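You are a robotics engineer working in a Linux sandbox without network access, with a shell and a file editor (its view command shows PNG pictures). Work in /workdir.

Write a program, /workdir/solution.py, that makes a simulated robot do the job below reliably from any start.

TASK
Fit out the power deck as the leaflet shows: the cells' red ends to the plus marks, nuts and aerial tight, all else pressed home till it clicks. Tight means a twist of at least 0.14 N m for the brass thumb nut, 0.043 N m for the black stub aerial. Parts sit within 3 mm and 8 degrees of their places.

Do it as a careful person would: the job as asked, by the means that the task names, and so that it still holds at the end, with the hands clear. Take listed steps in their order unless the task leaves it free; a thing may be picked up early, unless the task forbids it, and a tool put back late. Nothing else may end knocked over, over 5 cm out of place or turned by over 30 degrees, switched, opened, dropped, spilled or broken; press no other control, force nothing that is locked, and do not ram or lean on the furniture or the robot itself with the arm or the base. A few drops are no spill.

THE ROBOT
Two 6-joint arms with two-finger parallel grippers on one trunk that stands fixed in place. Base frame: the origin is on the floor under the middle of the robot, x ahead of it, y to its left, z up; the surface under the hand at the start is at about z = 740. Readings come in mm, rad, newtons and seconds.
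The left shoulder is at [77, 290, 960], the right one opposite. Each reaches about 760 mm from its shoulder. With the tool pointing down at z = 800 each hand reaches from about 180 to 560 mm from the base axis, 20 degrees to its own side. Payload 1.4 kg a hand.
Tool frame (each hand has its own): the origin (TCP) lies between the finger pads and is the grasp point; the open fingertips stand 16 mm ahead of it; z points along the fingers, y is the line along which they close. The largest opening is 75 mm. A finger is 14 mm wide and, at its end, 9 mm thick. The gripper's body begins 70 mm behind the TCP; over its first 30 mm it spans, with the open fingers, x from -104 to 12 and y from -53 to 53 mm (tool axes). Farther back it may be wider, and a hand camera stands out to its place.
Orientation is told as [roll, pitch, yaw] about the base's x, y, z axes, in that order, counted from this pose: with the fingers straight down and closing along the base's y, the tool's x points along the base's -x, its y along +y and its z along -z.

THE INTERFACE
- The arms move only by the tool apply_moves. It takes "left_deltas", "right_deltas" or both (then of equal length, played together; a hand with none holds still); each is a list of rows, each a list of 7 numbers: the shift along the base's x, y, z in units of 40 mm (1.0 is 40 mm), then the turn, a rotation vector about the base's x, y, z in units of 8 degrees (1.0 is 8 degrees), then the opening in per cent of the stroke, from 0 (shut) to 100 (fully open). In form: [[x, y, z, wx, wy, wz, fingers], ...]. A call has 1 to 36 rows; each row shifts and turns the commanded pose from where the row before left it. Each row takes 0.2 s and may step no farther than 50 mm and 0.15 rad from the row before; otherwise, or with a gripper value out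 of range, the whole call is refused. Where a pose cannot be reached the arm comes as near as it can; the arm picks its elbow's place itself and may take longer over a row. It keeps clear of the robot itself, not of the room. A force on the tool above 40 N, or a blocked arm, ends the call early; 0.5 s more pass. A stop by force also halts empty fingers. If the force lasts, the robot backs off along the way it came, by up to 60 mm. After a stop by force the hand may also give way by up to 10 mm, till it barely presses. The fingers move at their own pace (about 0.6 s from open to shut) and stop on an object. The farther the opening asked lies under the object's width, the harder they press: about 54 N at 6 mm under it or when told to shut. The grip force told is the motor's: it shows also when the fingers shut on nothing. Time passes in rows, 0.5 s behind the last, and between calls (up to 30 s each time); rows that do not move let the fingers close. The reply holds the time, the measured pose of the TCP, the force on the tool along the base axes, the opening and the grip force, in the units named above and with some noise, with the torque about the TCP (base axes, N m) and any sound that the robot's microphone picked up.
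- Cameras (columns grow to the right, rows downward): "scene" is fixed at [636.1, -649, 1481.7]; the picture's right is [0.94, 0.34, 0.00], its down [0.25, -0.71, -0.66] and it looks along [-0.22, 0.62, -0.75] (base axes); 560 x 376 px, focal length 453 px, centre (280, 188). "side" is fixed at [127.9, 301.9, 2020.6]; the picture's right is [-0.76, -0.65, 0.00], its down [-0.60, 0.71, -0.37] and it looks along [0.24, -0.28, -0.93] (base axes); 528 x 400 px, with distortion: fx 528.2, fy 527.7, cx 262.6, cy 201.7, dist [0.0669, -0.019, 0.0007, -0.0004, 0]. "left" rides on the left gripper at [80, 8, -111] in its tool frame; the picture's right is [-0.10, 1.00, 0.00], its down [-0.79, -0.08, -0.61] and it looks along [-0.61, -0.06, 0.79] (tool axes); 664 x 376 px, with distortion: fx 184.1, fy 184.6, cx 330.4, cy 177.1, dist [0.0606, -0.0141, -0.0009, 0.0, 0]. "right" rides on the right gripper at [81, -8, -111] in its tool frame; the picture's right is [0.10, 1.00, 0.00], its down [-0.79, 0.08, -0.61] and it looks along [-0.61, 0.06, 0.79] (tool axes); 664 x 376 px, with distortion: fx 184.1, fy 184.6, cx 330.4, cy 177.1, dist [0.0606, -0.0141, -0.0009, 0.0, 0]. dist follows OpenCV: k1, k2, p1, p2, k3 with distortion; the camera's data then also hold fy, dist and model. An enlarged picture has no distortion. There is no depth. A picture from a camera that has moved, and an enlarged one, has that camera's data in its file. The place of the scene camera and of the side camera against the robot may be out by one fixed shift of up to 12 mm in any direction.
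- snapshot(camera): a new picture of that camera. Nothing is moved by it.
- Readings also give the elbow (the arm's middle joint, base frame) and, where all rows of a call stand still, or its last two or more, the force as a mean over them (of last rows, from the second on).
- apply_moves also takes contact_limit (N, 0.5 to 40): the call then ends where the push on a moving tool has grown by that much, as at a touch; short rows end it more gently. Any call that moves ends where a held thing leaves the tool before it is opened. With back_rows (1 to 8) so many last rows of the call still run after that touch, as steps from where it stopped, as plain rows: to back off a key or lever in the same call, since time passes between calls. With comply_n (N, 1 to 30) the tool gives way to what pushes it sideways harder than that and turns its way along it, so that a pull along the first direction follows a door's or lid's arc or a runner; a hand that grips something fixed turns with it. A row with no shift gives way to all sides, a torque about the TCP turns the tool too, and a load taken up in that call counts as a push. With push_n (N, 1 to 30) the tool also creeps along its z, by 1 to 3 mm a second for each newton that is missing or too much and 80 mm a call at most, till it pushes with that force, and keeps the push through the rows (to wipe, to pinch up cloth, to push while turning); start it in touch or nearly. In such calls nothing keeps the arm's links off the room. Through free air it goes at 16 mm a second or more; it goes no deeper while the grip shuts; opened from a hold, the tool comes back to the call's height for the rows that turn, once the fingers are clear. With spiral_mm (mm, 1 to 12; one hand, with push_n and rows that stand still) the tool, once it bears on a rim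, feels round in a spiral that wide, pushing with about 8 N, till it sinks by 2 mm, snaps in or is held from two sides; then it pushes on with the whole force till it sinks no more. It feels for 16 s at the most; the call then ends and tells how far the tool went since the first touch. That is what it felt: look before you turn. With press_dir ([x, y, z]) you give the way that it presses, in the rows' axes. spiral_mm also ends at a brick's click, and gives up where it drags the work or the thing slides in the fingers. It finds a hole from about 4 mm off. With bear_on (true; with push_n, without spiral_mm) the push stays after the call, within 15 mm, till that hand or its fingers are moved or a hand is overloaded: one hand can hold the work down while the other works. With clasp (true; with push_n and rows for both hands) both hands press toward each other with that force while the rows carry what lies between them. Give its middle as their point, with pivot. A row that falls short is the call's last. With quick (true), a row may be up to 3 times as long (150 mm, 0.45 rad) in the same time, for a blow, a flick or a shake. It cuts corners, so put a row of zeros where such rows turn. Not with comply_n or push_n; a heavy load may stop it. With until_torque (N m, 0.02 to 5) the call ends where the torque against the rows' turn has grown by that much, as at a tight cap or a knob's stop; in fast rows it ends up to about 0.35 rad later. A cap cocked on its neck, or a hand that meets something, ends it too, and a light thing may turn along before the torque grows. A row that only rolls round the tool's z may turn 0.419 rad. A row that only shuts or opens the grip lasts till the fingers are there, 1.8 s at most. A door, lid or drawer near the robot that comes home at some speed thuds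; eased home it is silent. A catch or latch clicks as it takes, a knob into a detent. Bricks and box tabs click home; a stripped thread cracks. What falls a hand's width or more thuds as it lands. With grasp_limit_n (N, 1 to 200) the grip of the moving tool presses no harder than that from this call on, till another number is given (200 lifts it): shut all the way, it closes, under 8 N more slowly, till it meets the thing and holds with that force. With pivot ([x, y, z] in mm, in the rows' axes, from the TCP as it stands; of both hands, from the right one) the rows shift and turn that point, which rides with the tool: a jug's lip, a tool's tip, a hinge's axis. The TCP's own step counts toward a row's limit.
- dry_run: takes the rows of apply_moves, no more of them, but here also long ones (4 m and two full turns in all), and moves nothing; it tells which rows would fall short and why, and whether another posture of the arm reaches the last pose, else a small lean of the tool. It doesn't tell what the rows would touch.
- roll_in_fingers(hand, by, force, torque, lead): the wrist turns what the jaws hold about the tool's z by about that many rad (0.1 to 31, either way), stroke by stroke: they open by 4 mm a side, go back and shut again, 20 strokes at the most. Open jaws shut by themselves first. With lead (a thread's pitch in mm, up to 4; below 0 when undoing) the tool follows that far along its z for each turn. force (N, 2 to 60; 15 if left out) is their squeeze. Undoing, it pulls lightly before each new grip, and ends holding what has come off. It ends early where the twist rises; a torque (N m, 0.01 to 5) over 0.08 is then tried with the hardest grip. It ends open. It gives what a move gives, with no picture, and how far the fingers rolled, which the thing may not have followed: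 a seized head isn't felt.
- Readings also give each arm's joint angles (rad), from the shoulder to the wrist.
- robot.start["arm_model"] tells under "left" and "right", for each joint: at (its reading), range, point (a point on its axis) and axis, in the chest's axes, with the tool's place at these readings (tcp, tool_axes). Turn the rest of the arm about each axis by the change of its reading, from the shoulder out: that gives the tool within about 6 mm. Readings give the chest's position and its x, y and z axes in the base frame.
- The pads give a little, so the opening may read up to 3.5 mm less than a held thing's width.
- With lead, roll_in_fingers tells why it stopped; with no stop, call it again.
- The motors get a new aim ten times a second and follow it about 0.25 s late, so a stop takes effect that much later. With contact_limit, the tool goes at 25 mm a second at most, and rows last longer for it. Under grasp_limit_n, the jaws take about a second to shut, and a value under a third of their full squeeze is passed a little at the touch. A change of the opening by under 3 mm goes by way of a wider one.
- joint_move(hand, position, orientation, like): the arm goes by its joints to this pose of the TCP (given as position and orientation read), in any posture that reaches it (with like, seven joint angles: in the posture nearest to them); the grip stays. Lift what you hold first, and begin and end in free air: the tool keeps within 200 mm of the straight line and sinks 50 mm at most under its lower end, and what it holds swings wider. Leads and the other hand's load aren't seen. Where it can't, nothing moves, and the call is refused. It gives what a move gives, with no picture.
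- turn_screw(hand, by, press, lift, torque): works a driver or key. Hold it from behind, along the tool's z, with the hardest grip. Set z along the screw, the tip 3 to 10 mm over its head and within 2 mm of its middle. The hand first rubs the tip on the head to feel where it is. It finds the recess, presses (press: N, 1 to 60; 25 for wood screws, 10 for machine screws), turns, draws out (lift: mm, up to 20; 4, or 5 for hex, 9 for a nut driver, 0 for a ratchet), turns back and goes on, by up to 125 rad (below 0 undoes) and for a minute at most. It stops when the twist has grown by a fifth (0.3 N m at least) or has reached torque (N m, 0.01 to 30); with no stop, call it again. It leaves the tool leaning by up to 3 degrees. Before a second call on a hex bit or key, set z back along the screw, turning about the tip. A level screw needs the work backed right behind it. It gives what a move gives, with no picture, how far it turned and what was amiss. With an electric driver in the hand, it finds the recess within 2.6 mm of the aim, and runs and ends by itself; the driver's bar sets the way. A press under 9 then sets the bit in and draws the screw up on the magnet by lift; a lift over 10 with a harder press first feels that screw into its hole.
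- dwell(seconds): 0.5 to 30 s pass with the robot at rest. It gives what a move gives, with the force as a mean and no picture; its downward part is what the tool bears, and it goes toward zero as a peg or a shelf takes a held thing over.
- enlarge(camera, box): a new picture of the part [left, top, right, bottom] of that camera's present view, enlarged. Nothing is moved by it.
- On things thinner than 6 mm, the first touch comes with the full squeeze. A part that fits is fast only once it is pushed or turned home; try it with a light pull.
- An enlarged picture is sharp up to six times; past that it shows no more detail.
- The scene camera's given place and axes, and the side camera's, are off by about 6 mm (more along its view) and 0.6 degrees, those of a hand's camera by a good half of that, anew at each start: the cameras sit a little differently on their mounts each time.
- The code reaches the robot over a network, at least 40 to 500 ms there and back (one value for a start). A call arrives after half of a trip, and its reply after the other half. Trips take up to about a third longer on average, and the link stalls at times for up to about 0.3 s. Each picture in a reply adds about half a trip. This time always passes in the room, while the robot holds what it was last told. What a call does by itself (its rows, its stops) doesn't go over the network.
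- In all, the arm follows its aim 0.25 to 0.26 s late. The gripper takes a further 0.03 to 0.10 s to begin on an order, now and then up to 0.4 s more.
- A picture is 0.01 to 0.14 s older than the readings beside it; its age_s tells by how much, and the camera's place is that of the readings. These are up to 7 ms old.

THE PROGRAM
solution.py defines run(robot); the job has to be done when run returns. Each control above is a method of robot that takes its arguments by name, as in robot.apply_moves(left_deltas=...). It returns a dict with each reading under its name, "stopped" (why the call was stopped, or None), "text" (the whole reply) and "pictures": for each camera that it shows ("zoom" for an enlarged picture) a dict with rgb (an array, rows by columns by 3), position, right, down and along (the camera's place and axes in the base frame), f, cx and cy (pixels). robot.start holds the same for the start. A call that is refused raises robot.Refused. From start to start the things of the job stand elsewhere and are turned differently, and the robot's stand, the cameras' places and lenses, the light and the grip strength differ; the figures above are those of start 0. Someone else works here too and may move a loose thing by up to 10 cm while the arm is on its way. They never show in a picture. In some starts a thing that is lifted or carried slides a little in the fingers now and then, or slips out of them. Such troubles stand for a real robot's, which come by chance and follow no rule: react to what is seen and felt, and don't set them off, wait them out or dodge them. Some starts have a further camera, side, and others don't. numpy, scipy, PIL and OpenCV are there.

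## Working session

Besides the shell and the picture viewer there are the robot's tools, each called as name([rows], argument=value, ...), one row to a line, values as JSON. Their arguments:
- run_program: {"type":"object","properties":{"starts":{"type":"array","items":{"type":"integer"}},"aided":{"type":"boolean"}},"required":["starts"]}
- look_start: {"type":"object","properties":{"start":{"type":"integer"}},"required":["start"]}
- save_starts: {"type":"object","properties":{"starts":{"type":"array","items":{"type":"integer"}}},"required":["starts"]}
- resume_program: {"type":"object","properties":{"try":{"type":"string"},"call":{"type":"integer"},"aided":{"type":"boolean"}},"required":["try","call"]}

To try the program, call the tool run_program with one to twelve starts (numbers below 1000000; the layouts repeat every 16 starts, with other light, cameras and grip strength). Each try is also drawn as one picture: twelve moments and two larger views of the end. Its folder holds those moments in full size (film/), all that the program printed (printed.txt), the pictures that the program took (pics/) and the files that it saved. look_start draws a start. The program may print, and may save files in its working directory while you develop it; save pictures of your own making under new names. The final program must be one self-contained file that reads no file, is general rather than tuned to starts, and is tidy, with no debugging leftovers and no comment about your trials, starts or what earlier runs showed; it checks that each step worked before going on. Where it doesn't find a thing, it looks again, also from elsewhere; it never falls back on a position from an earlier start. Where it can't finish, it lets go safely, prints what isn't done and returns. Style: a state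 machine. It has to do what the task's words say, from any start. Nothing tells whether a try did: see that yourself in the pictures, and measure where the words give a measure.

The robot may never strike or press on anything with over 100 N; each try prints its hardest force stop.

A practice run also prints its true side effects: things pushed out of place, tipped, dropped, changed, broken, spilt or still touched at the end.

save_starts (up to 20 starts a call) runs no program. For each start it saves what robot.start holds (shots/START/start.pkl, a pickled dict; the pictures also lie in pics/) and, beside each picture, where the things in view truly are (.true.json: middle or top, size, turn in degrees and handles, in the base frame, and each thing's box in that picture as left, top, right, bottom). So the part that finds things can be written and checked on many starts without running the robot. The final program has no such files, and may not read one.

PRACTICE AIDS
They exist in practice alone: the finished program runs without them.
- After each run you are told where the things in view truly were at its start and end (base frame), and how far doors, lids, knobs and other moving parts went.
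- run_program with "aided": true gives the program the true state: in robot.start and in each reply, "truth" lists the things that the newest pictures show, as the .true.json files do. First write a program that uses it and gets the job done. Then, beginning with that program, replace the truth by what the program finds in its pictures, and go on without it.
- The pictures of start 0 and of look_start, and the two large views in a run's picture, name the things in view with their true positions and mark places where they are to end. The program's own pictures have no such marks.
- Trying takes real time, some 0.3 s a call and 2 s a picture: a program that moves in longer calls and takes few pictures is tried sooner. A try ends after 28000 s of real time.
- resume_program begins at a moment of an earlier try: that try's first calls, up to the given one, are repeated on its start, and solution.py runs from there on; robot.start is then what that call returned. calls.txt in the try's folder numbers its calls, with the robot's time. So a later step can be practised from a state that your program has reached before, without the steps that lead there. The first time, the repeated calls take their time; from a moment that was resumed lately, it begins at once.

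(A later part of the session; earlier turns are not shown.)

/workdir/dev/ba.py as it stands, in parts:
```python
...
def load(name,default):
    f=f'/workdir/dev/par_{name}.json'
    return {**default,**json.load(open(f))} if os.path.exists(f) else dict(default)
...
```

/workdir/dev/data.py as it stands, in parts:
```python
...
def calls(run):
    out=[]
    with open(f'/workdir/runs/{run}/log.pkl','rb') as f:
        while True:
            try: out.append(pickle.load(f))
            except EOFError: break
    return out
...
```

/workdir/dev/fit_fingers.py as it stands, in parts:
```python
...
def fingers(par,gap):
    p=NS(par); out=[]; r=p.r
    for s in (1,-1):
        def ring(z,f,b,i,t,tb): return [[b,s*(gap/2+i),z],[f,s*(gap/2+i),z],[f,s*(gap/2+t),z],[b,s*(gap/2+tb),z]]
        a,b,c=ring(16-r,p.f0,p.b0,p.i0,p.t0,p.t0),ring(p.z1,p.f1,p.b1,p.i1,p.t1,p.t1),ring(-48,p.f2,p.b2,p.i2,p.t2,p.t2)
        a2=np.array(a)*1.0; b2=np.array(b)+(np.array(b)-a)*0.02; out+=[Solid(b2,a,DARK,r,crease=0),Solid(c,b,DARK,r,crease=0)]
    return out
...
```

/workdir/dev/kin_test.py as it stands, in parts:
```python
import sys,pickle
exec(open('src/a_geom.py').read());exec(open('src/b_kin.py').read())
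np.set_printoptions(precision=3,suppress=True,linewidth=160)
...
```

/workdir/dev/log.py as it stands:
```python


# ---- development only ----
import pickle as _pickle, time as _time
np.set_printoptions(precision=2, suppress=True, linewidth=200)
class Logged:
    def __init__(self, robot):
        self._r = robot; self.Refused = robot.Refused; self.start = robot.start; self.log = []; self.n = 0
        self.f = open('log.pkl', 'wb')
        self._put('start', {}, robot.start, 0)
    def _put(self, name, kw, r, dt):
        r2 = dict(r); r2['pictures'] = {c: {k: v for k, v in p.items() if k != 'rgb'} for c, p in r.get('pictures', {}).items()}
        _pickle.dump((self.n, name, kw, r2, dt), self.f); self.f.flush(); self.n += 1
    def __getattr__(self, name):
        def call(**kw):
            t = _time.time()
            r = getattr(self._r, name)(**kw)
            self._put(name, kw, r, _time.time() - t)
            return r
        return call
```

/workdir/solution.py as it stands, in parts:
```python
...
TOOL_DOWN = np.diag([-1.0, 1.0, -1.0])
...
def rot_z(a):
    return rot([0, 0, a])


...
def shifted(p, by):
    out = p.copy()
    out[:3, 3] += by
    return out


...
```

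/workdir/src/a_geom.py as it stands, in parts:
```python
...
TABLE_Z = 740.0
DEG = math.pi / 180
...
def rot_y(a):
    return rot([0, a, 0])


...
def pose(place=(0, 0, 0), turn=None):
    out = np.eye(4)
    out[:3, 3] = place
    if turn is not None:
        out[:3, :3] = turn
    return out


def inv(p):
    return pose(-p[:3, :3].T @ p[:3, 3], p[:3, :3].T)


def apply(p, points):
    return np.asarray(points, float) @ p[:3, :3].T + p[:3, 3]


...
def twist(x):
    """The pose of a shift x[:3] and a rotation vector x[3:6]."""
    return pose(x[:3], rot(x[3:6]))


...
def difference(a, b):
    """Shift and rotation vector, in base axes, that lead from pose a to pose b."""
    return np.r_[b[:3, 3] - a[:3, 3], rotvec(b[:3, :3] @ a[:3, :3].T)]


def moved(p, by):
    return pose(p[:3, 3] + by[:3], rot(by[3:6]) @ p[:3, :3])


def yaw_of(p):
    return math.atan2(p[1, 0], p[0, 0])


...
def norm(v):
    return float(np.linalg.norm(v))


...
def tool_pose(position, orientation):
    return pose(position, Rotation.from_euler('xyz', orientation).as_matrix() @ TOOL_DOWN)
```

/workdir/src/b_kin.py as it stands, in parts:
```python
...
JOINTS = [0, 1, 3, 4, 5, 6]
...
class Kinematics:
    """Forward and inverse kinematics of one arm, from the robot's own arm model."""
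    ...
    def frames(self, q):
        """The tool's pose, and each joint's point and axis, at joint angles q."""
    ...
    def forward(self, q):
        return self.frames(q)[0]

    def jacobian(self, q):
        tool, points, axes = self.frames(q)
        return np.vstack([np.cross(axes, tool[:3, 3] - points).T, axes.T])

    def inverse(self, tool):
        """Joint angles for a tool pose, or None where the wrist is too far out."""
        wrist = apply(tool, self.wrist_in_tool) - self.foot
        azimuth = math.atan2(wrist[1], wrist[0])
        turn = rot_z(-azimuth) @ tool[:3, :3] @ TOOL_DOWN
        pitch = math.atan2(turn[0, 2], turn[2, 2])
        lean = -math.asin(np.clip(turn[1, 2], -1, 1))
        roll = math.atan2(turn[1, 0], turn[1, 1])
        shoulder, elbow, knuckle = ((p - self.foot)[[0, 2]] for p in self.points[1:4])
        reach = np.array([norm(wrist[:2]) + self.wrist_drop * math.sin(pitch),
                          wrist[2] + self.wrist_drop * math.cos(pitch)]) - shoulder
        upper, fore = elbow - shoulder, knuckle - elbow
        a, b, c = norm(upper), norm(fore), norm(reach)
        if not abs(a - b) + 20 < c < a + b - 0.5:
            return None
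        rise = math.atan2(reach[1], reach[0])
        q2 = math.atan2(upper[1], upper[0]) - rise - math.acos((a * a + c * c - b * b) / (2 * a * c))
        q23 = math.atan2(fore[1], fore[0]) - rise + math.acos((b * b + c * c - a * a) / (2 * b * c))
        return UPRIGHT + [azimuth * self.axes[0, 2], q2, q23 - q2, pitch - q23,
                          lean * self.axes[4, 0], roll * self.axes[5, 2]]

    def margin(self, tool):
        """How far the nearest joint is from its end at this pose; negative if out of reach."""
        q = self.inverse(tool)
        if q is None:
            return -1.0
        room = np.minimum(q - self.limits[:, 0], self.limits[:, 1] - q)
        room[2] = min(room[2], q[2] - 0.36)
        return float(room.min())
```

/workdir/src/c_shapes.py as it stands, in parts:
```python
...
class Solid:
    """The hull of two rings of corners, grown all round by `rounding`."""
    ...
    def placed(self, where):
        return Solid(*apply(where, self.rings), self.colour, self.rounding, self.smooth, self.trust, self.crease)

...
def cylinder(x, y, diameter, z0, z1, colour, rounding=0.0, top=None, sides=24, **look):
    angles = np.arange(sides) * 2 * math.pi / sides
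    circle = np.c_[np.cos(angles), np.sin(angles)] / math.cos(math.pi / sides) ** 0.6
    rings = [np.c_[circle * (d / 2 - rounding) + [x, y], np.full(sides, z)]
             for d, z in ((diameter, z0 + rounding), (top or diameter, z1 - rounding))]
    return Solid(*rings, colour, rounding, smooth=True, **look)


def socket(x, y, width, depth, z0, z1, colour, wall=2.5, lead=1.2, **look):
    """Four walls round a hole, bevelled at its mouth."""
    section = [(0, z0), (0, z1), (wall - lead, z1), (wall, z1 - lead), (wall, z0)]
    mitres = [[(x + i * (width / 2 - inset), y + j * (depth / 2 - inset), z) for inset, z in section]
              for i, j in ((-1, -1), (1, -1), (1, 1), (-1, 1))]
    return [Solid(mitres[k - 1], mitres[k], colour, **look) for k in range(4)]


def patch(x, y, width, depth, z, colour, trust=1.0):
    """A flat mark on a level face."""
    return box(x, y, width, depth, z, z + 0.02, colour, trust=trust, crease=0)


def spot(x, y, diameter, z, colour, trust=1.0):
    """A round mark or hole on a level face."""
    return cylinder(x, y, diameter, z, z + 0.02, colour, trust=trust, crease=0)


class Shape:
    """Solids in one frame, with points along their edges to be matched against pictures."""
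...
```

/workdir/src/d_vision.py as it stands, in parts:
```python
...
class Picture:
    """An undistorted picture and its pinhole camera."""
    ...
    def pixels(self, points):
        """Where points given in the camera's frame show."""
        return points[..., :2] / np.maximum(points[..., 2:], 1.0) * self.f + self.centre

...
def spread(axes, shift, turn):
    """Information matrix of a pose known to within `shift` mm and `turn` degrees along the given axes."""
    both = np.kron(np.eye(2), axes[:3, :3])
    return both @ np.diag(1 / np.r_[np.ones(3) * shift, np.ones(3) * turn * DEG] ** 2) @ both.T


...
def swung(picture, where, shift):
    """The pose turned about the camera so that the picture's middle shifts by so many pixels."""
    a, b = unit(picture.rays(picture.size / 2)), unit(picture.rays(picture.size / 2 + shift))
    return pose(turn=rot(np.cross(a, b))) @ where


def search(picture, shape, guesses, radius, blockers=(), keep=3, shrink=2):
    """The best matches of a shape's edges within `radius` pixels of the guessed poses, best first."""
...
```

View /workdir/pics/m.png

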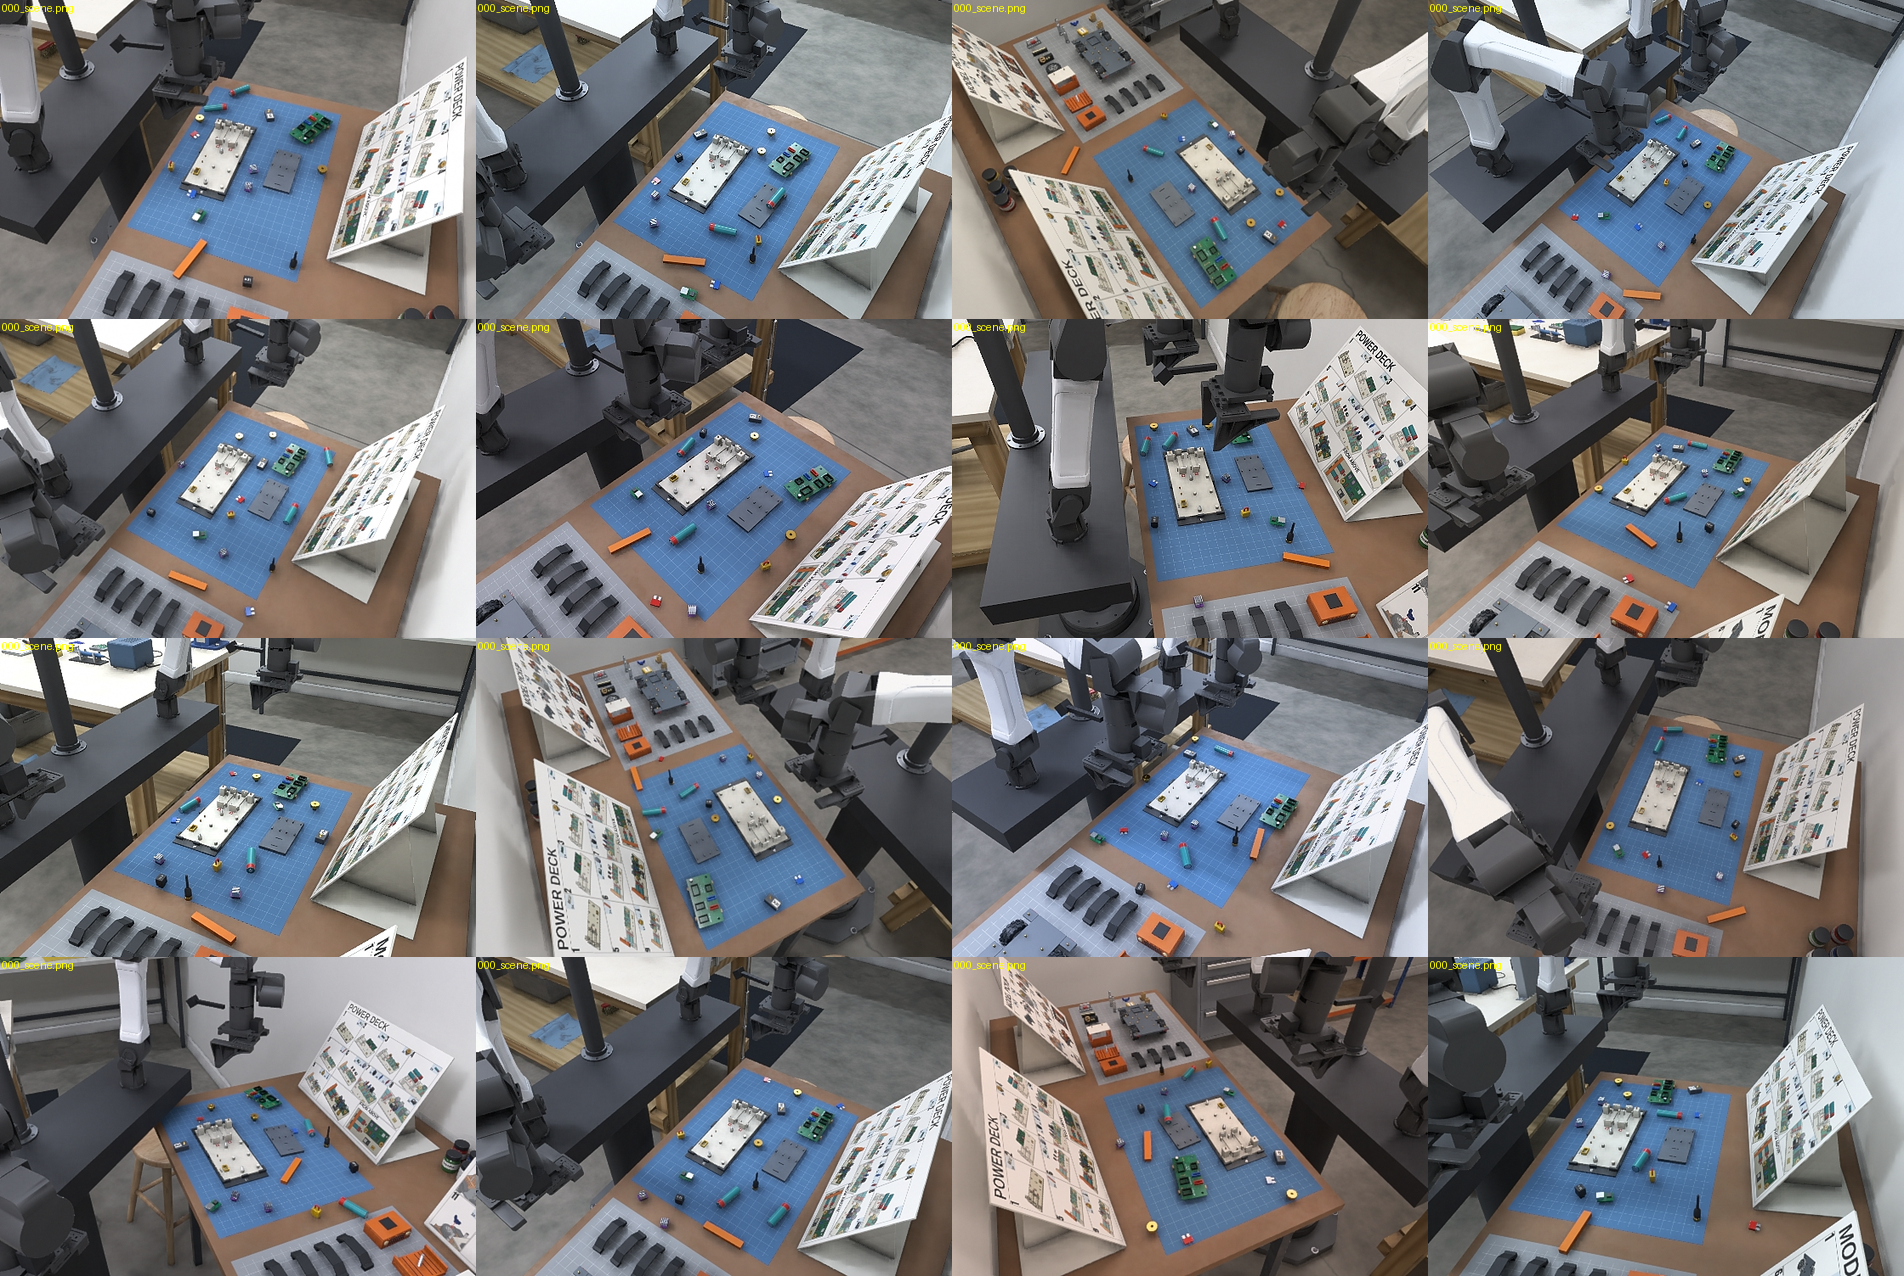

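```bash
cd /workdir; head -c 1200 runs/008_start0/dbg.txt; echo; python3 - <<'EOF'
import sys; sys.path.insert(0,'dev')
from data import *
ls=[l for l in open('runs/008_start0/dbg.txt') if re.match(r'-?\d+ \d+ -?\d+ \[',l)]
cs=[c for c in calls('008_start0') if c[1]=='dry_run']
for l,c in zip(ls,cs):
    t=c[3]['text']; m=re.findall(r'row (\d+): ([^;]*);',t); body=[330-10*(int(a)-1) for a,b in m if 'body' in b]; 
    print(l[:l.index(']',l.index(']')+1)+1], body[:1], [(330-10*(int(a)-1),b[:40]) for a,b in m if 'body' not in b][:1], end=' | ' if ' -90 ' not in l[:14] else '\n')
EOF
```

```text
right hand would fall short: row 17, 18, 19, 20, 21 (row 17: the arm would meet the robot's body; short by 6.0 mm and 0.0 rad; no clear posture reaches the last pose from here)
100 758 0 [] [] right hand would fall short: row 17, 18, 19, 20, 21 (row 17: the arm would meet the robot's body; short by 6.0 mm and 0.0 rad; no clear posture reaches the last pose from here)
100 758 60 [] [] right hand would fall short: row 12, 13, 14, 15, 16, 17, 18, 19, 20, 21 (row 12: the arm would meet the robot's body; short by 4.0 mm and 0.0 rad; no clear posture reaches the last pose from here)
100 758 -90 [330] [130] right hand would fall short: row 1, 2, 3, 4, 5, 6, 7, 8, 9, 10, 11, 12, 13, 14, 15, 16, 17, 18, 19, 20, 21 (row 1: joint 6 at its end (1 is at the shoulder); short by 65.0 mm and 0.314 rad; no clear posture reaches the last pose from here)
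100 800 0 [] [] right hand would fall short: row 18, 19, 20, 21 (row 18: the arm would meet the robot's body; short by 12.0 mm and 0.0 rad; no clear posture reaches the last pose from here)
100 800 60 [] [] right hand would fall short: row 12, 13, 14, 15, 16, 17, 18, 19, 20, 21 (row 12: the arm would meet the robot's body; short by 4.0 mm and 0.0 rad
100 758 0 [] [] [170] [] | 100 758 60 [] [] [220] [] | 100 758 -90 [330] [130] [] [(330, 'joint 6 at its end (1 is at the shoulder')]
100 800 0 [] [] [160] [] | 100 800 60 [] [] [220] [] | 100 800 -90 [330] [130] [] [(330, 'joint 6 at its end (1 is at the shoulder')]
100 860 0 [] [] [160] [] | 100 860 60 [330] [310] [] [(330, 'joint 4 at its end (1 is at the shoulder')] | 100 860 -90 [330] [130] [] [(330, 'joint 6 at its end (1 is at the shoulder')]
0 758 0 [] [] [170] [] | 0 758 60 [] [] [220] [] | 0 758 -90 [330] [130] [] [(330, 'joint 6 at its end (1 is at the shoulder')]
0 800 0 [] [] [160] [] | 0 800 60 [] [] [220] [] | 0 800 -90 [330] [130] [] [(330, 'joint 6 at its end (1 is at the shoulder')]
0 860 0 [] [] [160] [] | 0 860 60 [] [] [200] [] | 0 860 -90 [330] [130] [] [(330, 'joint 6 at its end (1 is at the shoulder')]
-100 758 0 [] [] [170] [] | -100 758 60 [] [] [220] [] | -100 758 -90 [330] [130] [] [(330, 'joint 6 at its end (1 is at the shoulder')]
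-100 800 0 [] [] [160] [] | -100 800 60 [] [] [220] [] | -100 800 -90 [330] [130] [] [(320, 'joint 6 at its end (1 is at the shoulder')]
-100 860 0 [] [] [160] [] | -100 860 60 [] [] [200] [] | -100 860 -90 [330] [130] [] [(320, 'joint 6 at its end (1 is at the shoulder')]
-200 758 0 [] [] [190] [] | -200 758 60 [] [] [220] [] | -200 758 -90 [160] [130] [220] []
-200 800 0 [] [] [160] [] | -200 800 60 [] [] [220] [] | -200 800 -90 [160] [130] [220] []
-200 860 0 [] [] [160] [] | -200 860 60 [] [] [200] [] | -200 860 -90 [160] [130] [200] []
-300 758 0 [] [] [200] [] | -300 758 60 [] [] [220] [] | -300 758 -90 [140] [130] [220] []
-300 800 0 [] [] [210] [] | -300 800 60 [] [] [220] [] | -300 800 -90 [] [] [220] []
-300 860 0 [] [] [220] [] | -300 860 60 [] [] [200] [] | -300 860 -90 [] [] [200] []
-400 758 0 [] [] [170] [] | -400 758 60 [] [] [220] [] | -400 758 -90 [] [] [220] []
-400 800 0 [] [] [160] [] | -400 800 60 [] [] [220] [] | -400 800 -90 [] [] [220] []
-400 860 0 [] [] [160] [] | -400 860 60 [] [] [200] [] | -400 860 -90 [] [] [200] []
-500 758 0 [] [] [] [] | -500 758 60 [130] [130] [190] [] | -500 758 -90 [] [] [] []
-500 800 0 [] [] [] [] | -500 800 60 [130] [130] [190] [] | -500 800 -90 [] [] [] []
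-500 860 0 [] [] [] [] | -500 860 60 [130] [130] [] [(130, 'joint 6 at its end (1 is at the shoulder')] | -500 860 -90 [] [] [] []
```

```bash
cd /workdir
cat > src/e_kit.py <<'EOF'


# ---------------------------------------------------------------------------
# The kit. Each part's frame has its origin under its middle and lies parallel
# to the deck's once the part is seated. The deck's origin is on its plate,
# with x toward the arming socket and y toward the board's side.
# ---------------------------------------------------------------------------

CREAM, WHITE, STEEL, GREY = (215, 212, 200), (230, 230, 235), (180, 185, 195), (88, 95, 110)
SLATE, BLACK, BRASS, YELLOW = (55, 58, 68), (36, 37, 42), (200, 165, 65), (205, 165, 30)
RED, ORANGE, GREEN, TEAL = (190, 50, 55), (215, 115, 45), (30, 115, 75), (55, 150, 165)
BLUE, PURPLE, WOOD = (45, 85, 195), (110, 50, 150), (160, 125, 85)
DECK_Z = TABLE_Z + 8


def deck_solids():
    faint = dict(rounding=0.4, trust=0.45)
    solids = [box(0, 0, 220, 100, -4, 0, CREAM, 0.4), box(0, 0, 256, 110, -8, -4, SLATE, **faint)]
    for s in (1, -1):
        solids += [box(0, s * 52.8, 24, 5.2, -4, 3.2, SLATE, **faint), box(s * 112.8, 0, 5.2, 16, -4, 3.2, SLATE, **faint),
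                   spot(s * 122, 0, 7, -3.5, STEEL, 0.3), patch(-23, s * 17, 9, 9, 0.05, RED),
                   box(-88, s * 39.7, 15.4, 15.4, 0, 23.6, CREAM, **faint), box(-66, s * 17, 56, 10, 0, 4.3, CREAM, **faint),
                   cylinder(-88, s * 39.7, 3.8, 21.6, 29.4, BRASS, 1.2, sides=12, crease=0)]
        for t in (1, -1):
            solids += [box(t * 103.8, s * 52.8, 14.5, 5.2, -4, 3.2, SLATE, **faint),
                       box(t * 112.8, s * 45.8, 5.2, 19.2, -4, 3.2, SLATE, **faint),
                       box(-66 + t * 35.05, s * 17, 3.3, 18, 0, 19.8, CREAM, **faint)]
            solids += [box(-66 + t * 24, s * 17 + u * 10.9, 5.8, 2.9, 0, 16, CREAM, **faint) for u in (1, -1)]
    solids += [cylinder(x, y, 8, 0, 8, CREAM, sides=16, **faint) for x, y in ((-6, 41), (46, 41), (98, 41), (46, 0))]
    for x in (-6, 98):
        solids += [cylinder(x, 0, 10, 0, 8, CREAM, sides=16, **faint), cylinder(x, 0, 4.8, 8, 16.5, STEEL, sides=12, **faint)]
    solids += [cylinder(x, -33, 3.8, -1, 5.7, BRASS, 1.0, sides=12, crease=0) for x in (20, 40)]
    return solids + socket(74, -33, 19.35, 12.35, 0, 7, YELLOW, 2.3, 1.0)


def board_solids():
    solids = [box(0, 0, 119.9, 57.9, 0, 1.7, GREEN), cylinder(52, 18, 7.7, 1.7, 10.5, SLATE, 0.4, sides=16)]
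    solids += [spot(x, -19, 6, 1.7, SLATE) for x in (-52, 52)]
    for x, y, width, depth in ((-44, 14, 15.7, 21.7), (-14, 14, 15.7, 21.7), (26, 14, 27.3, 17.3), (22, -17, 17.3, 15.3)):
        solids += socket(x, y, width, depth, 1.7, 8.75, BLACK, 2.3, 1.15)
    for x, colour in ((-26, RED), (-4, BLUE)):
        solids += socket(x, -16, 7.8, 20.8, 1.7, 8.7, colour, 2.8, 1.5)
    return solids


def nut_solids():
    return [cylinder(0, 0, 22.2, 9.3, 17.7, BRASS, 0.4, sides=32), cylinder(0, 0, 10.8, 0, 9.8, BRASS, 0.4),
            spot(0, 0, 5.8, 17.7, BLACK, 0.7)]


def cell_solids():
    lying = pose([0, 0, 9], rot_y(90 * DEG))
    return [s.placed(lying) for s in (cylinder(0, 0, 18, -32.4, 30.6, TEAL, 0.4, sides=32),
                                      cylinder(0, 0, 18.1, 19.4, 30.5, RED, sides=32, crease=1),
                                      cylinder(0, 0, 6, 29.6, 32.4, STEEL, sides=12, trust=0.3))]


def clamp_solids():
    return [box(0, 0, 16, 94, 0, 10.6, ORANGE, 0.7)]


def charger_solids():
    return [box(0, 0, 22, 12, 0, 7.4, BLACK), box(0, 0, 31.8, 21.9, 7.4, 8.8, GREEN),
            box(9.45, 0, 14.7, 13.9, 8.8, 16.1, STEEL, 0.6), box(-8, 0, 10, 10, 8.8, 15.5, SLATE, 1.5)]


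def driver_solids():
    return [box(0, 0, 10, 16, 0, 7.4, BLACK), box(0, 0, 16, 21.9, 7.4, 8.8, PURPLE),
            box(0, 0, 13.9, 13.9, 8.8, 9.6, STEEL, trust=0.4),
            *[box(i * 3.2, 0, 1.1, 13.9, 9.3, 19.9, STEEL, trust=0.6) for i in range(-2, 3)]]


def relay_solids():
    return [box(0, 0, 12, 10, 0, 7.5, BLACK), box(0, 0, 17.8, 15.8, 7.2, 25, BLACK, 0.9)]


def fuse_solids(colour):
    return [box(0, 0, 5.4, 18.9, 7.1, 19.5, colour, 0.6), *[box(0, y, 0.8, 5, 0, 7.4, STEEL) for y in (-4.75, 4.75)]]


def receiver_solids():
    return [box(0, 0, 36, 22, 0, 15.1, GREY, 1.6), cylinder(9, 0, 5.8, 14, 20.1, BRASS, 0.7, sides=16),
            patch(-8, 0, 16, 14, 15.15, WHITE)]


def link_solids():
    around, rings = np.arange(8) * math.pi / 4, []
    for a, z in [(0, 20), *[(a, 26.8) for a in np.linspace(0, math.pi, 7)], (math.pi, 20)]:
        radius = 4.55 + 1.8 * np.cos(around)
        rings.append(np.c_[radius * math.cos(a), 1.8 * np.sin(around), z + radius * math.sin(a)])
    return [box(0, 0, 14, 7, 0, 7.5, YELLOW), box(0, 0, 18.9, 11.9, 7.2, 20.8, YELLOW, 1.0),
            *[Solid(a, b, RED, smooth=True, trust=0.4, crease=0) for a, b in zip(rings, rings[1:])]]


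def aerial_solids():
    return [cylinder(0, 0, 14.4, 0, 8.5, BRASS, 0.3, crease=0.6), cylinder(0, 0, 13.8, 8.5, 22.8, BLACK, crease=0),
            cylinder(0, 0, 13.8, 22.8, 31.3, BLACK, top=5.3, crease=0),
            cylinder(0, 0, 5.6, 30.3, 62.6, BLACK, 0.6, top=4.65, sides=12, crease=0)]


def finger_solids(gap):
    """Both fingers in the tool's frame."""
    solids = []
    for s in (1, -1):
        rings = [[(x, s * (gap / 2 + y), z) for x, y in ((back, inner), (front, inner), (front, outer), (back, outer))]
                 for z, front, back, inner, outer in ((16, 6.2, -4.9, -0.4, 1.95), (-13, 7.2, -30.2, 0.15, 6.8),
                                                      (-48, 8.3, -61.2, 2, 21), (-64, 9, -102, 2, 23))]
        solids += [Solid(a, b, SLATE, crease=0) for a, b in zip(rings, rings[1:])]
    return solids


DECK = Shape(deck_solids(), 1.5)
EOF
cat > src/f_arm.py <<'EOF'


# ---------------------------------------------------------------------------
# The arms. The motors' readings are some degrees off, so each arm learns its
# own errors from its pictures of the deck; all other code uses true poses.
# ---------------------------------------------------------------------------

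class ArmModel:
    """Where the tool and its camera truly are at given joint readings."""

    FOOT, OFFSET, SAG, PLAY, MOUNT = slice(0, 6), slice(6, 12), slice(12, 16), slice(16, 22), slice(22, 28)
    SPREAD = np.r_[[12] * 3, [1 * DEG] * 3, [2 * DEG] * 6, [1.5 * DEG] * 4, [0.08 * DEG] * 6, 3, 3, 6, [0.35 * DEG] * 3]

    def __init__(self, kinematics, told_mount):
        self.kinematics, self.told_mount = kinematics, told_mount
        self.errors = np.zeros(len(self.SPREAD))
        self.covariance = np.diag(self.SPREAD ** 2)
        self.sightings = []

    @property
    def foot(self):
        at = pose(self.kinematics.points[0])
        return at @ twist(self.errors[self.FOOT]) @ inv(at)

    @property
    def mount(self):
        """The camera's pose in the tool's frame."""
        return self.told_mount @ twist(self.errors[self.MOUNT])

    def loads(self, q):
        """About what torque the arm's own weight puts on joints 2 to 5."""
        tool, points, axes = self.kinematics.frames(q)
        weights = np.array([1, 1, 0.6, 1]) / 1000
        middles = np.array([(points[1] + points[2]) / 2, (points[2] + points[3]) / 2, points[4], apply(tool, [0, 0, -100])])
        return np.array([axes[j] @ np.cross(weights[j - 1:] @ (middles[j - 1:] - points[j]), [0, 0, -1]) for j in range(1, 5)])

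    def bend(self, q, sense):
        return self.errors[self.OFFSET] + self.errors[self.PLAY] * sense + np.r_[0, self.errors[self.SAG] * self.loads(q), 0]

    def tool(self, q, sense):
        return self.foot @ self.kinematics.forward(q + self.bend(q, sense))

    def joints(self, tool, sense):
        """The readings at which the tool is truly at this pose; None if it is out of reach."""
        true = self.kinematics.inverse(inv(self.foot) @ tool)
        return None if true is None else true - self.bend(true - self.bend(true, sense), sense)

    def margin(self, tool):
        """How far the nearest joint is from its end at this pose; negative if out of reach."""
        true = self.kinematics.inverse(inv(self.foot) @ tool)
        return -1.0 if true is None else self.kinematics.margin(true - self.errors[self.OFFSET])

    def predict(self, q, sense, where):
        """A thing's pose in the camera's frame and its derivative by the errors; q is None for the tool's own fingers."""
        slopes = np.zeros((6, len(self.SPREAD)))
        if q is None:
            seen = inv(self.mount) @ where
        else:
            tool, points, axes = self.kinematics.frames(q + self.bend(q, sense))
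            camera = self.foot @ tool @ self.mount
            seen, points, axes = inv(camera) @ where, apply(self.foot, points), axes @ self.foot[:3, :3].T
            joints = np.vstack([np.cross(axes, where[:3, 3] - points).T, axes.T])
            slopes[:, self.FOOT] = motion_at(where[:3, 3] - points[0])
            slopes[:, self.OFFSET], slopes[:, self.PLAY] = joints, joints * sense
            slopes[:, self.SAG] = joints[:, 1:5] * self.loads(q)
            slopes = np.kron(np.eye(2), camera[:3, :3].T) @ slopes
        slopes[:, self.MOUNT] = motion_at(seen[:3, 3])
        return seen, -slopes

    def learn(self, q, sense, where, seen, covariance):
        """Take in that a thing at `where` showed at `seen`, and solve for the errors again."""
        self.sightings.append((q, sense, where, seen, np.linalg.inv(covariance)))
        for width in (1e4, 100, 15) if len(self.sightings) < 12 else (15,):
            information, pull = np.diag(self.SPREAD ** -2), -self.errors / self.SPREAD ** 2
            for q, sense, where, seen, weight in self.sightings:
                expected, slopes = self.predict(q, sense, where)
                miss = difference(expected, seen)
                weighted = slopes.T @ weight / (1 + miss @ weight @ miss / width)
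                information, pull = information + weighted @ slopes, pull + weighted @ miss
            self.covariance = np.linalg.inv(information)
            self.errors = self.errors + self.covariance @ pull


class Blocked(Exception):
    """An arm did not get where it was sent."""


class Hand:
    """One arm with its gripper and camera."""

    STROKE = 75.0
    GAP_SCALE = 1.015

    def __init__(self, robot, side):
        self.robot, self.side = robot, side
        self.kinematics = Kinematics(robot.start, side)
        self.lens = robot.start['pictures'][side]
        self.q, self.turned_at, self.sense = None, None, np.zeros(6)
        self.opening = self.STROKE
        self.note(robot.start)
        self.model = ArmModel(self.kinematics, inv(self.reading) @ Picture(self.lens).told)

    def note(self, reply):
        self.reply, self.gap = reply, reply[self.side + '_finger_gap']
        self.force = np.array(reply[self.side + '_contact_force'])
        self.read(tool_pose(reply[self.side + '_position'], reply[self.side + '_orientation']))
        return reply

    def read(self, reading):
        self.reading, self.q = reading, self.kinematics.inverse(reading)
        if self.q is None:
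            self.q = np.array(self.reply[self.side + '_joint angles'])[JOINTS]
        if self.turned_at is None:
            self.turned_at = self.q
        turned = np.abs(self.q - self.turned_at) > 0.004
        self.sense = np.where(turned, np.sign(self.q - self.turned_at), self.sense)
        self.turned_at = np.where(turned, self.q, self.turned_at)

    @property
    def tool(self):
        return self.model.tool(self.q, self.sense)

    @property
    def camera(self):
        return self.tool @ self.model.mount

    def play(self, steps, rest=0, **options):
        """Send steps of the commanded pose (mm and rad, in base axes), then `rest` rows that stand still."""
        percent = float(np.clip(100 * self.opening / self.STROKE, 0, 100))
        rows = [[*(step[:3] / 40).tolist(), *(step[3:] / (8 * DEG)).tolist(), percent] for step in [*steps, *np.zeros((rest, 6))]]
        for first in range(0, len(rows), 36):
            reply = self.note(self.robot.apply_moves(**{self.side + '_deltas': rows[first:first + 36]}, **options))
            if reply['stopped']:
                break
        return reply

    def joints(self, tool):
        q = self.model.joints(tool, self.sense)
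        if q is None:
            raise Blocked('a pose is out of reach')
        return q

    def follow(self, joints, **options):
        """Play a path given as joint readings, from where the arm is."""
        poses = [self.reading] + [self.kinematics.forward(q) for q in joints]
        return self.play([difference(a, b) for a, b in zip(poses, poses[1:])], **options)

    def line(self, target, pace=20.0, **options):
        """Move straight to a pose, by at most `pace` mm a row."""
        start = self.tool
        way = difference(start, target)
        rows = math.ceil(max(norm(way[:3]) / pace, norm(way[3:]) / (pace * 0.005), 0.1))
        return self.follow([self.joints(moved(start, way * (i + 1) / rows)) for i in range(rows)], **options)

    def swing(self, target):
        """Move through free air to a pose, by the joints, easing in and out."""
        end = self.joints(target)
        size = self.kinematics.length(self.q, end)
        rows = math.ceil(size * 1.5) + 1
        ease = (1 - np.cos(np.arange(1, rows + 1) * math.pi / rows)) / 2
        return self.follow([self.q + (end - self.q) * share for share in ease])

    def shift(self, by, pace=20.0, **options):
        """Shift the commanded pose, whatever the arm has done so far."""
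        rows = max(1, math.ceil(norm(by) / pace))
        by = np.asarray(by, float) @ self.model.foot[:3, :3]
        return self.play([np.r_[by / rows, 0, 0, 0]] * rows, **options)

    def grip(self, opening, **options):
        self.opening = opening
        return self.play([], rest=1, **options)

    def look(self, point, zoom):
        """An enlarged picture from this hand's camera, centred on a point."""
        lens = self.lens
        matrix = np.array([[lens['f'], 0, lens['cx']], [0, lens.get('fy', lens['f']), lens['cy']], [0, 0, 1]])
        seen = apply(inv(self.camera), [point])
        middle = cv2.projectPoints(seen, np.zeros(3), np.zeros(3), matrix, np.array(lens.get('dist', [0.0] * 5)))[0].ravel()
        picture = Picture(enlarged(self.robot, self.side, middle, zoom))
        self.read(picture.told @ inv(self.model.told_mount))
        return picture


def enlarged(robot, camera, middle, zoom):
    size = np.array(robot.start['pictures'][camera]['rgb'].shape[1::-1])
    half = size / zoom / 2
    middle = np.clip(middle, half, size - half)
    return robot.enlarge(camera=camera, box=[*(middle - half).tolist(), *(middle + half).tolist()])['pictures']['zoom']
EOF
python3 - <<'EOF'
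s=open('src/b_kin.py').read()
a=s.index("    def margin(self, tool):")
s=s[:a]+'''    def margin(self, q):
        """How far the nearest joint is from its end; the elbow must also stay bent."""
        room = np.minimum(q - self.limits[:, 0], self.limits[:, 1] - q)
        return float(min(room.min(), q[2] - 0.36))

    def length(self, start, end):
        """How many rows at full pace the way by the joints takes."""
        poses = [self.forward(start + (end - start) * share) for share in np.linspace(0, 1, 7)]
        steps = np.array([difference(a, b) for a, b in zip(poses, poses[1:])])
        return 6 * max(np.linalg.norm(steps[:, :3], axis=1).max() / 42, np.linalg.norm(steps[:, 3:], axis=1).max() / 0.13)
'''
a=s.index("    def jacobian"); b=s.index("    def inverse")
s=s[:a]+s[b:]
open('src/b_kin.py','w').write(s)
s=open('src/a_geom.py').read()
s=s.replace('''def yaw_of(p):''','''def motion_at(lever):
    """The matrix that carries a small shift and turn over to a point `lever` away."""
    out = np.eye(6)
    out[:3, 3:] = np.cross(np.eye(3), lever).T
    return out


def yaw_of(p):''')
open('src/a_geom.py','w').write(s)
EOF
python3 - <<'EOF'
exec(open('/workdir/dev/v.py').read())
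print(motion_at([1,2,3.])@[0,0,0,0,0,1], np.cross([0,0,1],[1,2,3.]))
data,starts=pickle.load(open('dev/kin_data.pkl','rb'))
import time
for (run,h),vs in data.items():
    k=Kinematics(starts[run],h); m=ArmModel(k,inv(vs[0]['M'])@vs[0]['told']); t=time.time()
    tr=[v for v in vs if v['kind']=='deck'][::2]
    for v in tr:
        W=pose(apply(v['C'],[0,0,190])); m.learn(k.inverse(v['M']),v['dir'],W,inv(v['C'])@W,np.diag(np.r_[.3,.3,.5,[0.15*DEG]*3]**2))
    E={}
    for v in vs:
        W=pose(apply(v['C'],[0,0,190])); e,_=m.predict(k.inverse(v['M']),v['dir'],W); d=difference(inv(v['C'])@W,e); E.setdefault(v['kind']=='deck',[]).append(np.r_[v['C'][:3,:3]@d[:3],d[3:]/DEG])
    print(run[-1],h,len(tr),np.median(np.abs(E[True]),0),np.median(np.abs(E[False]),0),np.percentile(np.abs(E[False]),90,axis=0),round(time.time()-t,2))
EOF
```

```text
[-2.  1.  0.  0.  0.  1.] [-2.  1.  0.]
0 left 10 [0.4  0.25 0.21 0.06 0.06 0.05] [1.27 0.38 1.16 0.13 0.12 0.09] [1.73 1.13 2.19 0.38 0.19 0.18] 0.64
0 right 10 [0.16 0.22 0.15 0.05 0.04 0.04] [0.29 0.56 0.47 0.25 0.2  0.07] [0.88 1.06 1.37 1.03 0.46 0.16] 0.81
1 left 10 [0.14 0.26 0.16 0.04 0.04 0.04] [0.41 0.67 1.06 0.04 0.07 0.04] [1.93 0.84 1.72 0.16 0.14 0.12] 0.72
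1 right 10 [0.39 0.26 0.19 0.06 0.06 0.05] [0.37 1.52 0.88 0.25 0.24 0.13] [1.01 2.87 1.79 0.73 0.44 0.45] 0.74
3 left 10 [0.22 0.18 0.13 0.03 0.03 0.05] [1.04 1.11 1.23 0.12 0.11 0.08] [1.84 1.81 2.28 0.19 0.27 0.19] 0.73
3 right 10 [0.32 0.27 0.2  0.04 0.06 0.03] [0.58 1.66 0.65 0.23 0.21 0.08] [1.03 2.11 1.22 0.95 0.8  0.33] 0.72
9 left 10 [0.19 0.18 0.22 0.07 0.02 0.05] [0.29 1.35 0.6  0.2  0.15 0.11] [0.48 2.6  0.82 0.31 0.23 0.26] 0.62
9 right 10 [0.15 0.34 0.18 0.04 0.06 0.02] [0.59 0.59 1.25 0.23 0.19 0.13] [1.21 1.02 3.9  0.54 0.52 0.38] 0.64
```

```bash
cd /workdir; cat > dev/e5.py <<'EOF'
LOG=open('dbg.txt','w',buffering=1)
def log(*a): print(*a,file=LOG)
BODY=[box(-46,0,116,106,-100,-64,SLATE)]
def hand_blockers(hand,margin=1.5): return [(Shape(finger_solids(hand.gap*hand.GAP_SCALE)+BODY,20),inv(hand.model.mount),margin)]
def sight(hand,shape,where,point,zoom,blockers,q='arm',floor=(0.25,0.08)):
    picture=hand.look(point,zoom); q=hand.q if q=='arm' else None
    guess,slopes=hand.model.predict(q,hand.sense,where)
    at=apply(inv(hand.camera),point); M=motion_at(guess[:3,3]-at); fl=M@np.linalg.inv(spread(np.eye(4),*floor))@M.T
    cov=slopes@hand.model.covariance@slopes.T+4*fl; Mi=np.linalg.inv(M); sd=np.sqrt(np.diag(Mi@cov@Mi.T)); px=norm(sd[:2])*picture.f/at[2]
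    starts=[guess]; reaches=(8,5,3)
    if px>4:
        S=np.random.default_rng(0).multivariate_normal(np.zeros(6),cov,40 if px>12 else 10)*1.3; gs=[guess]
        for x in S:
            g=moved(guess,x); p2=picture.pixels(apply(g@inv(guess),at)); gs.append(swung(picture,g,picture.pixels(at)-p2))
        starts=[g for s,g in search(picture,shape,gs,3.5*px,blockers,keep=4,shrink=3 if px>12 else 2)]; reaches=(14,9,6,4,3)
    fit=max((Fit(picture,shape,g,guess,np.linalg.inv(cov),blockers,reaches) for g in starts),key=lambda f:f.score)
    d=Mi@difference(guess,fit.pose)
    log(hand.robot.n-1,hand.side,'sight px',round(px,1),'score',round(fit.score,2),fit.count,d[:3],d[3:]/DEG)
    if fit.score>0.45: hand.model.learn(q,hand.sense,where,fit.pose,np.linalg.inv(fit.evidence+spread(np.eye(4),50,20))+fl)
    return fit
def viewpoint(hand,point,roll,dist):
    f=hand.kinematics.foot; az=math.atan2(point[1]-f[1],point[0]-f[0])
    for tilt in (0,10,20,30):
        R=rot_z(az)@rot_y(-tilt*DEG)@rot_z(roll)@TOOL_DOWN; T=pose(point-apply(pose(turn=R)@hand.model.mount,[0,-0.18*dist,dist]),R); T[2,3]=max(T[2,3],835)
        if hand.model.margin(T)>0.1 and T[0,3]>260: return T
def run(robot):
    robot=Logged(robot); hands={s:Hand(robot,s) for s in ('left','right')}
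    def park(h):
        sg=1 if h.side=='left' else -1
        if h.tool[2,3]<900: h.shift([-10,0,40])
        h.swing(pose([225,sg*430,1000],rot_z(sg*0.5)@TOOL_DOWN))
    for h in hands.values(): park(h)
    r=robot.snapshot(camera='scene'); t=[t for t in r['truth'] if 'deck' in t['name']][0]
    D=pose([t['centre'][0]+5,t['centre'][1]-7,DECK_Z],rot_z((t['yaw']+0.4)*DEG))
    H,W=robot.start['pictures']['scene']['rgb'].shape[:2]
    for j in range(5):
        for i in range(5): enlarged(robot,'scene',np.array([(i+.5)*W/5,(j+.5)*H/5]),5)
    for h in hands.values():
        views=[(p,viewpoint(h,p,roll*DEG,225)) for x,rolls in((-45,(0,-80,-40,40,80)),(45,(80,40,0,-40,-80))) for roll in rolls for p in [apply(D,[x,0,5])]]
        views=[v for v in views if v[1] is not None]; log(h.side,len(views),'views')
        if len(views)<3: continue
        for k,(p,T) in enumerate(views):
            if k==0: h.opening=45; h.swing(shifted(T,[-15,0,40]))
            h.swing(T)
            if k==0:
                for g in (45,12):
                    h.grip(g); sight(h,Shape(finger_solids(h.gap*h.GAP_SCALE)[:2]+finger_solids(h.gap*h.GAP_SCALE)[3:5],0.7),np.eye(4),apply(h.tool,[0,0,0]),6,[],q=None,floor=([0.15,0.3,1.0],0.5))
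                h.grip(75)
            sight(h,DECK,D,p,2.3,hand_blockers(h))
        log('errors',h.model.errors/np.where(h.model.SPREAD>1,1,DEG))
        rng=np.random.default_rng(1); h.opening=25
        for k in range(8):
            p=apply(D,[rng.uniform(-60,90),rng.uniform(-30,30),52]); f=h.kinematics.foot; az=math.atan2(p[1]-f[1],p[0]-f[0])
            T=pose(p,rot_z(az+rng.uniform(-1.6,1.6))@TOOL_DOWN)
            if h.model.margin(shifted(T,[0,0,30]))<0.05: continue
            h.swing(shifted(T,[0,0,30])); out=[difference(shifted(T,[0,0,30]),h.tool)]
            for z in ((12,8,5,3,1,0) if k%2 else (0,0,0,0,0,0)):
                h.line(shifted(T,[0,0,z]),pace=8); out.append(difference(shifted(T,[0,0,z]),h.tool))
            log('settle',k,'\n',np.array([np.r_[o[:3],o[3:]/DEG] for o in out]),h.force)
            sight(h,DECK,D,apply(h.tool,[0,0,45]),4,hand_blockers(h)); h.shift([0,0,30])
        h.opening=75; park(h)
EOF
cat > dev/mk.sh <<'EOF'
#!/bin/bash
# mk.sh [dev files...] : build solution.py from src (+ dev wrappers)
cd /workdir; cat src/[a-z]_*.py > solution.py; if [ $# -gt 0 ]; then cat dev/log.py "$@" >> solution.py; fi; python3 -m py_compile solution.py && wc -l solution.py
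EOF
chmod +x dev/mk.sh; dev/mk.sh dev/e5.py
```

```text
861 solution.py
```

run_program(starts=[2,12], aided=true)

```text
start 2: the program crashed; ended at 5 s after 3 calls; force stops 0; side effects: none; picture: runs/009_start2/film.png
truly, at the start (base frame, mm): green main board middle [553.0, 234.0, 755.0], turned -94.0 degrees; brass thumb nut middle [289.0, 199.0, 749.0], turned -152.0 degrees; brass thumb nut middle [412.0, 217.0, 749.0], turned 126.0 degrees; teal round cell middle [487.0, -123.0, 749.0], turned -58.0 degrees; teal round cell middle [486.0, 178.0, 749.0], turned -102.0 degrees; orange cell clamp middle [697.0, -243.0, 745.0], turned 129.0 degrees; finned motor driver middle [264.0, -29.0, 750.0], turned -113.0 degrees; finned motor driver middle [471.0, 43.0, 750.0], turned -75.0 degrees; green charger module middle [282.0, -96.0, 748.0], turned 91.0 degrees; red fuse middle [345.0, 269.0, 743.0], turned -82.0 degrees; blue fuse middle [391.0, -113.0, 743.0], turned -26.0 degrees; black relay middle [283.0, 34.0, 752.0], turned 180.0 degrees; grey radio receiver middle [396.0, 274.0, 750.0], turned 104.0 degrees; black stub aerial middle [591.0, -83.0, 771.0], turned 148.0 degrees; yellow arming link middle [389.0, -209.0, 756.0], turned -55.0 degrees; black mudguard middle [325.0, -355.0, 750.0], turned -88.0 degrees
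truly, at the end (base frame, mm): green main board middle [553.0, 234.0, 755.0], turned -94.0 degrees; brass thumb nut middle [289.0, 199.0, 749.0], turned -152.0 degrees; brass thumb nut middle [412.0, 217.0, 749.0], turned 126.0 degrees; teal round cell middle [487.0, -123.0, 749.0], turned -58.0 degrees; teal round cell middle [486.0, 178.0, 749.0], turned -102.0 degrees; orange cell clamp middle [697.0, -243.0, 745.0], turned 129.0 degrees; finned motor driver middle [264.0, -29.0, 750.0], turned -113.0 degrees; finned motor driver middle [471.0, 43.0, 750.0], turned -75.0 degrees; green charger module middle [282.0, -96.0, 748.0], turned 91.0 degrees; red fuse middle [345.0, 269.0, 743.0], turned -82.0 degrees; blue fuse middle [391.0, -113.0, 743.0], turned -26.0 degrees; black relay middle [283.0, 34.0, 752.0], turned 180.0 degrees; grey radio receiver middle [396.0, 274.0, 750.0], turned 104.0 degrees; black stub aerial middle [591.0, -83.0, 771.0], turned 148.0 degrees; yellow arming link middle [389.0, -209.0, 756.0], turned -55.0 degrees; black mudguard middle [325.0, -355.0, 750.0], turned -88.0 degrees
Traceback (most recent call last):
  File "solution.py", line 833, in run
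    r=robot.snapshot(camera='scene'); t=[t for t in r['truth'] if 'deck' in t['name']][0]
                                        ~~~~~~~~~~~~~~~~~~~~~~~~~~~~~~~~~~~~~~~~~~~~~~^^^
IndexError: list index out of range

start 12: the program crashed; ended at 5 s after 3 calls; force stops 0; side effects: none; picture: runs/009_start12/film.png
truly, at the start (base frame, mm): green main board middle [346.0, 536.0, 755.0], turned -35.0 degrees; brass thumb nut middle [227.0, 423.0, 749.0], turned -40.0 degrees; brass thumb nut middle [362.0, 421.0, 749.0], turned 17.0 degrees; teal round cell middle [679.0, 172.0, 749.0], turned 157.0 degrees; teal round cell middle [518.0, 431.0, 749.0], turned -62.0 degrees; orange cell clamp middle [521.0, 243.0, 745.0], turned -6.0 degrees; finned motor driver middle [509.0, 104.0, 750.0], turned 30.0 degrees; finned motor driver middle [431.0, 110.0, 750.0], turned 2.0 degrees; green charger module middle [397.0, 65.0, 748.0], turned -108.0 degrees; red fuse middle [221.0, 364.0, 743.0], turned 121.0 degrees; blue fuse middle [480.0, 408.0, 743.0], turned 31.0 degrees; black relay middle [658.0, 301.0, 752.0], turned -48.0 degrees; grey radio receiver middle [234.0, 227.0, 750.0], turned 47.0 degrees; black stub aerial middle [577.0, 378.0, 771.0], turned -140.0 degrees; yellow arming link middle [609.0, 126.0, 756.0], turned -21.0 degrees; cream power deck middle [346.0, 262.0, 761.0], turned -45.0 degrees
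truly, at the end (base frame, mm): green main board middle [346.0, 536.0, 755.0], turned -35.0 degrees; brass thumb nut middle [227.0, 423.0, 749.0], turned -40.0 degrees; brass thumb nut middle [362.0, 421.0, 749.0], turned 17.0 degrees; teal round cell middle [679.0, 172.0, 749.0], turned 157.0 degrees; teal round cell middle [518.0, 431.0, 749.0], turned -62.0 degrees; orange cell clamp middle [521.0, 243.0, 745.0], turned -6.0 degrees; finned motor driver middle [509.0, 104.0, 750.0], turned 30.0 degrees; finned motor driver middle [431.0, 110.0, 750.0], turned 2.0 degrees; green charger module middle [397.0, 65.0, 748.0], turned -108.0 degrees; red fuse middle [221.0, 364.0, 743.0], turned 121.0 degrees; blue fuse middle [480.0, 408.0, 743.0], turned 31.0 degrees; black relay middle [658.0, 301.0, 752.0], turned -48.0 degrees; grey radio receiver middle [234.0, 227.0, 750.0], turned 47.0 degrees; black stub aerial middle [577.0, 378.0, 771.0], turned -140.0 degrees; yellow arming link middle [609.0, 126.0, 756.0], turned -21.0 degrees; board rest middle [346.0, 536.0, 745.0], turned -35.0 degrees
Traceback (most recent call last):
  File "solution.py", line 833, in run
    r=robot.snapshot(camera='scene'); t=[t for t in r['truth'] if 'deck' in t['name']][0]
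                                        ~~~~~~~~~~~~~~~~~~~~~~~~~~~~~~~~~~~~~~~~~~~~~~^^^
IndexError: list index out of range
```

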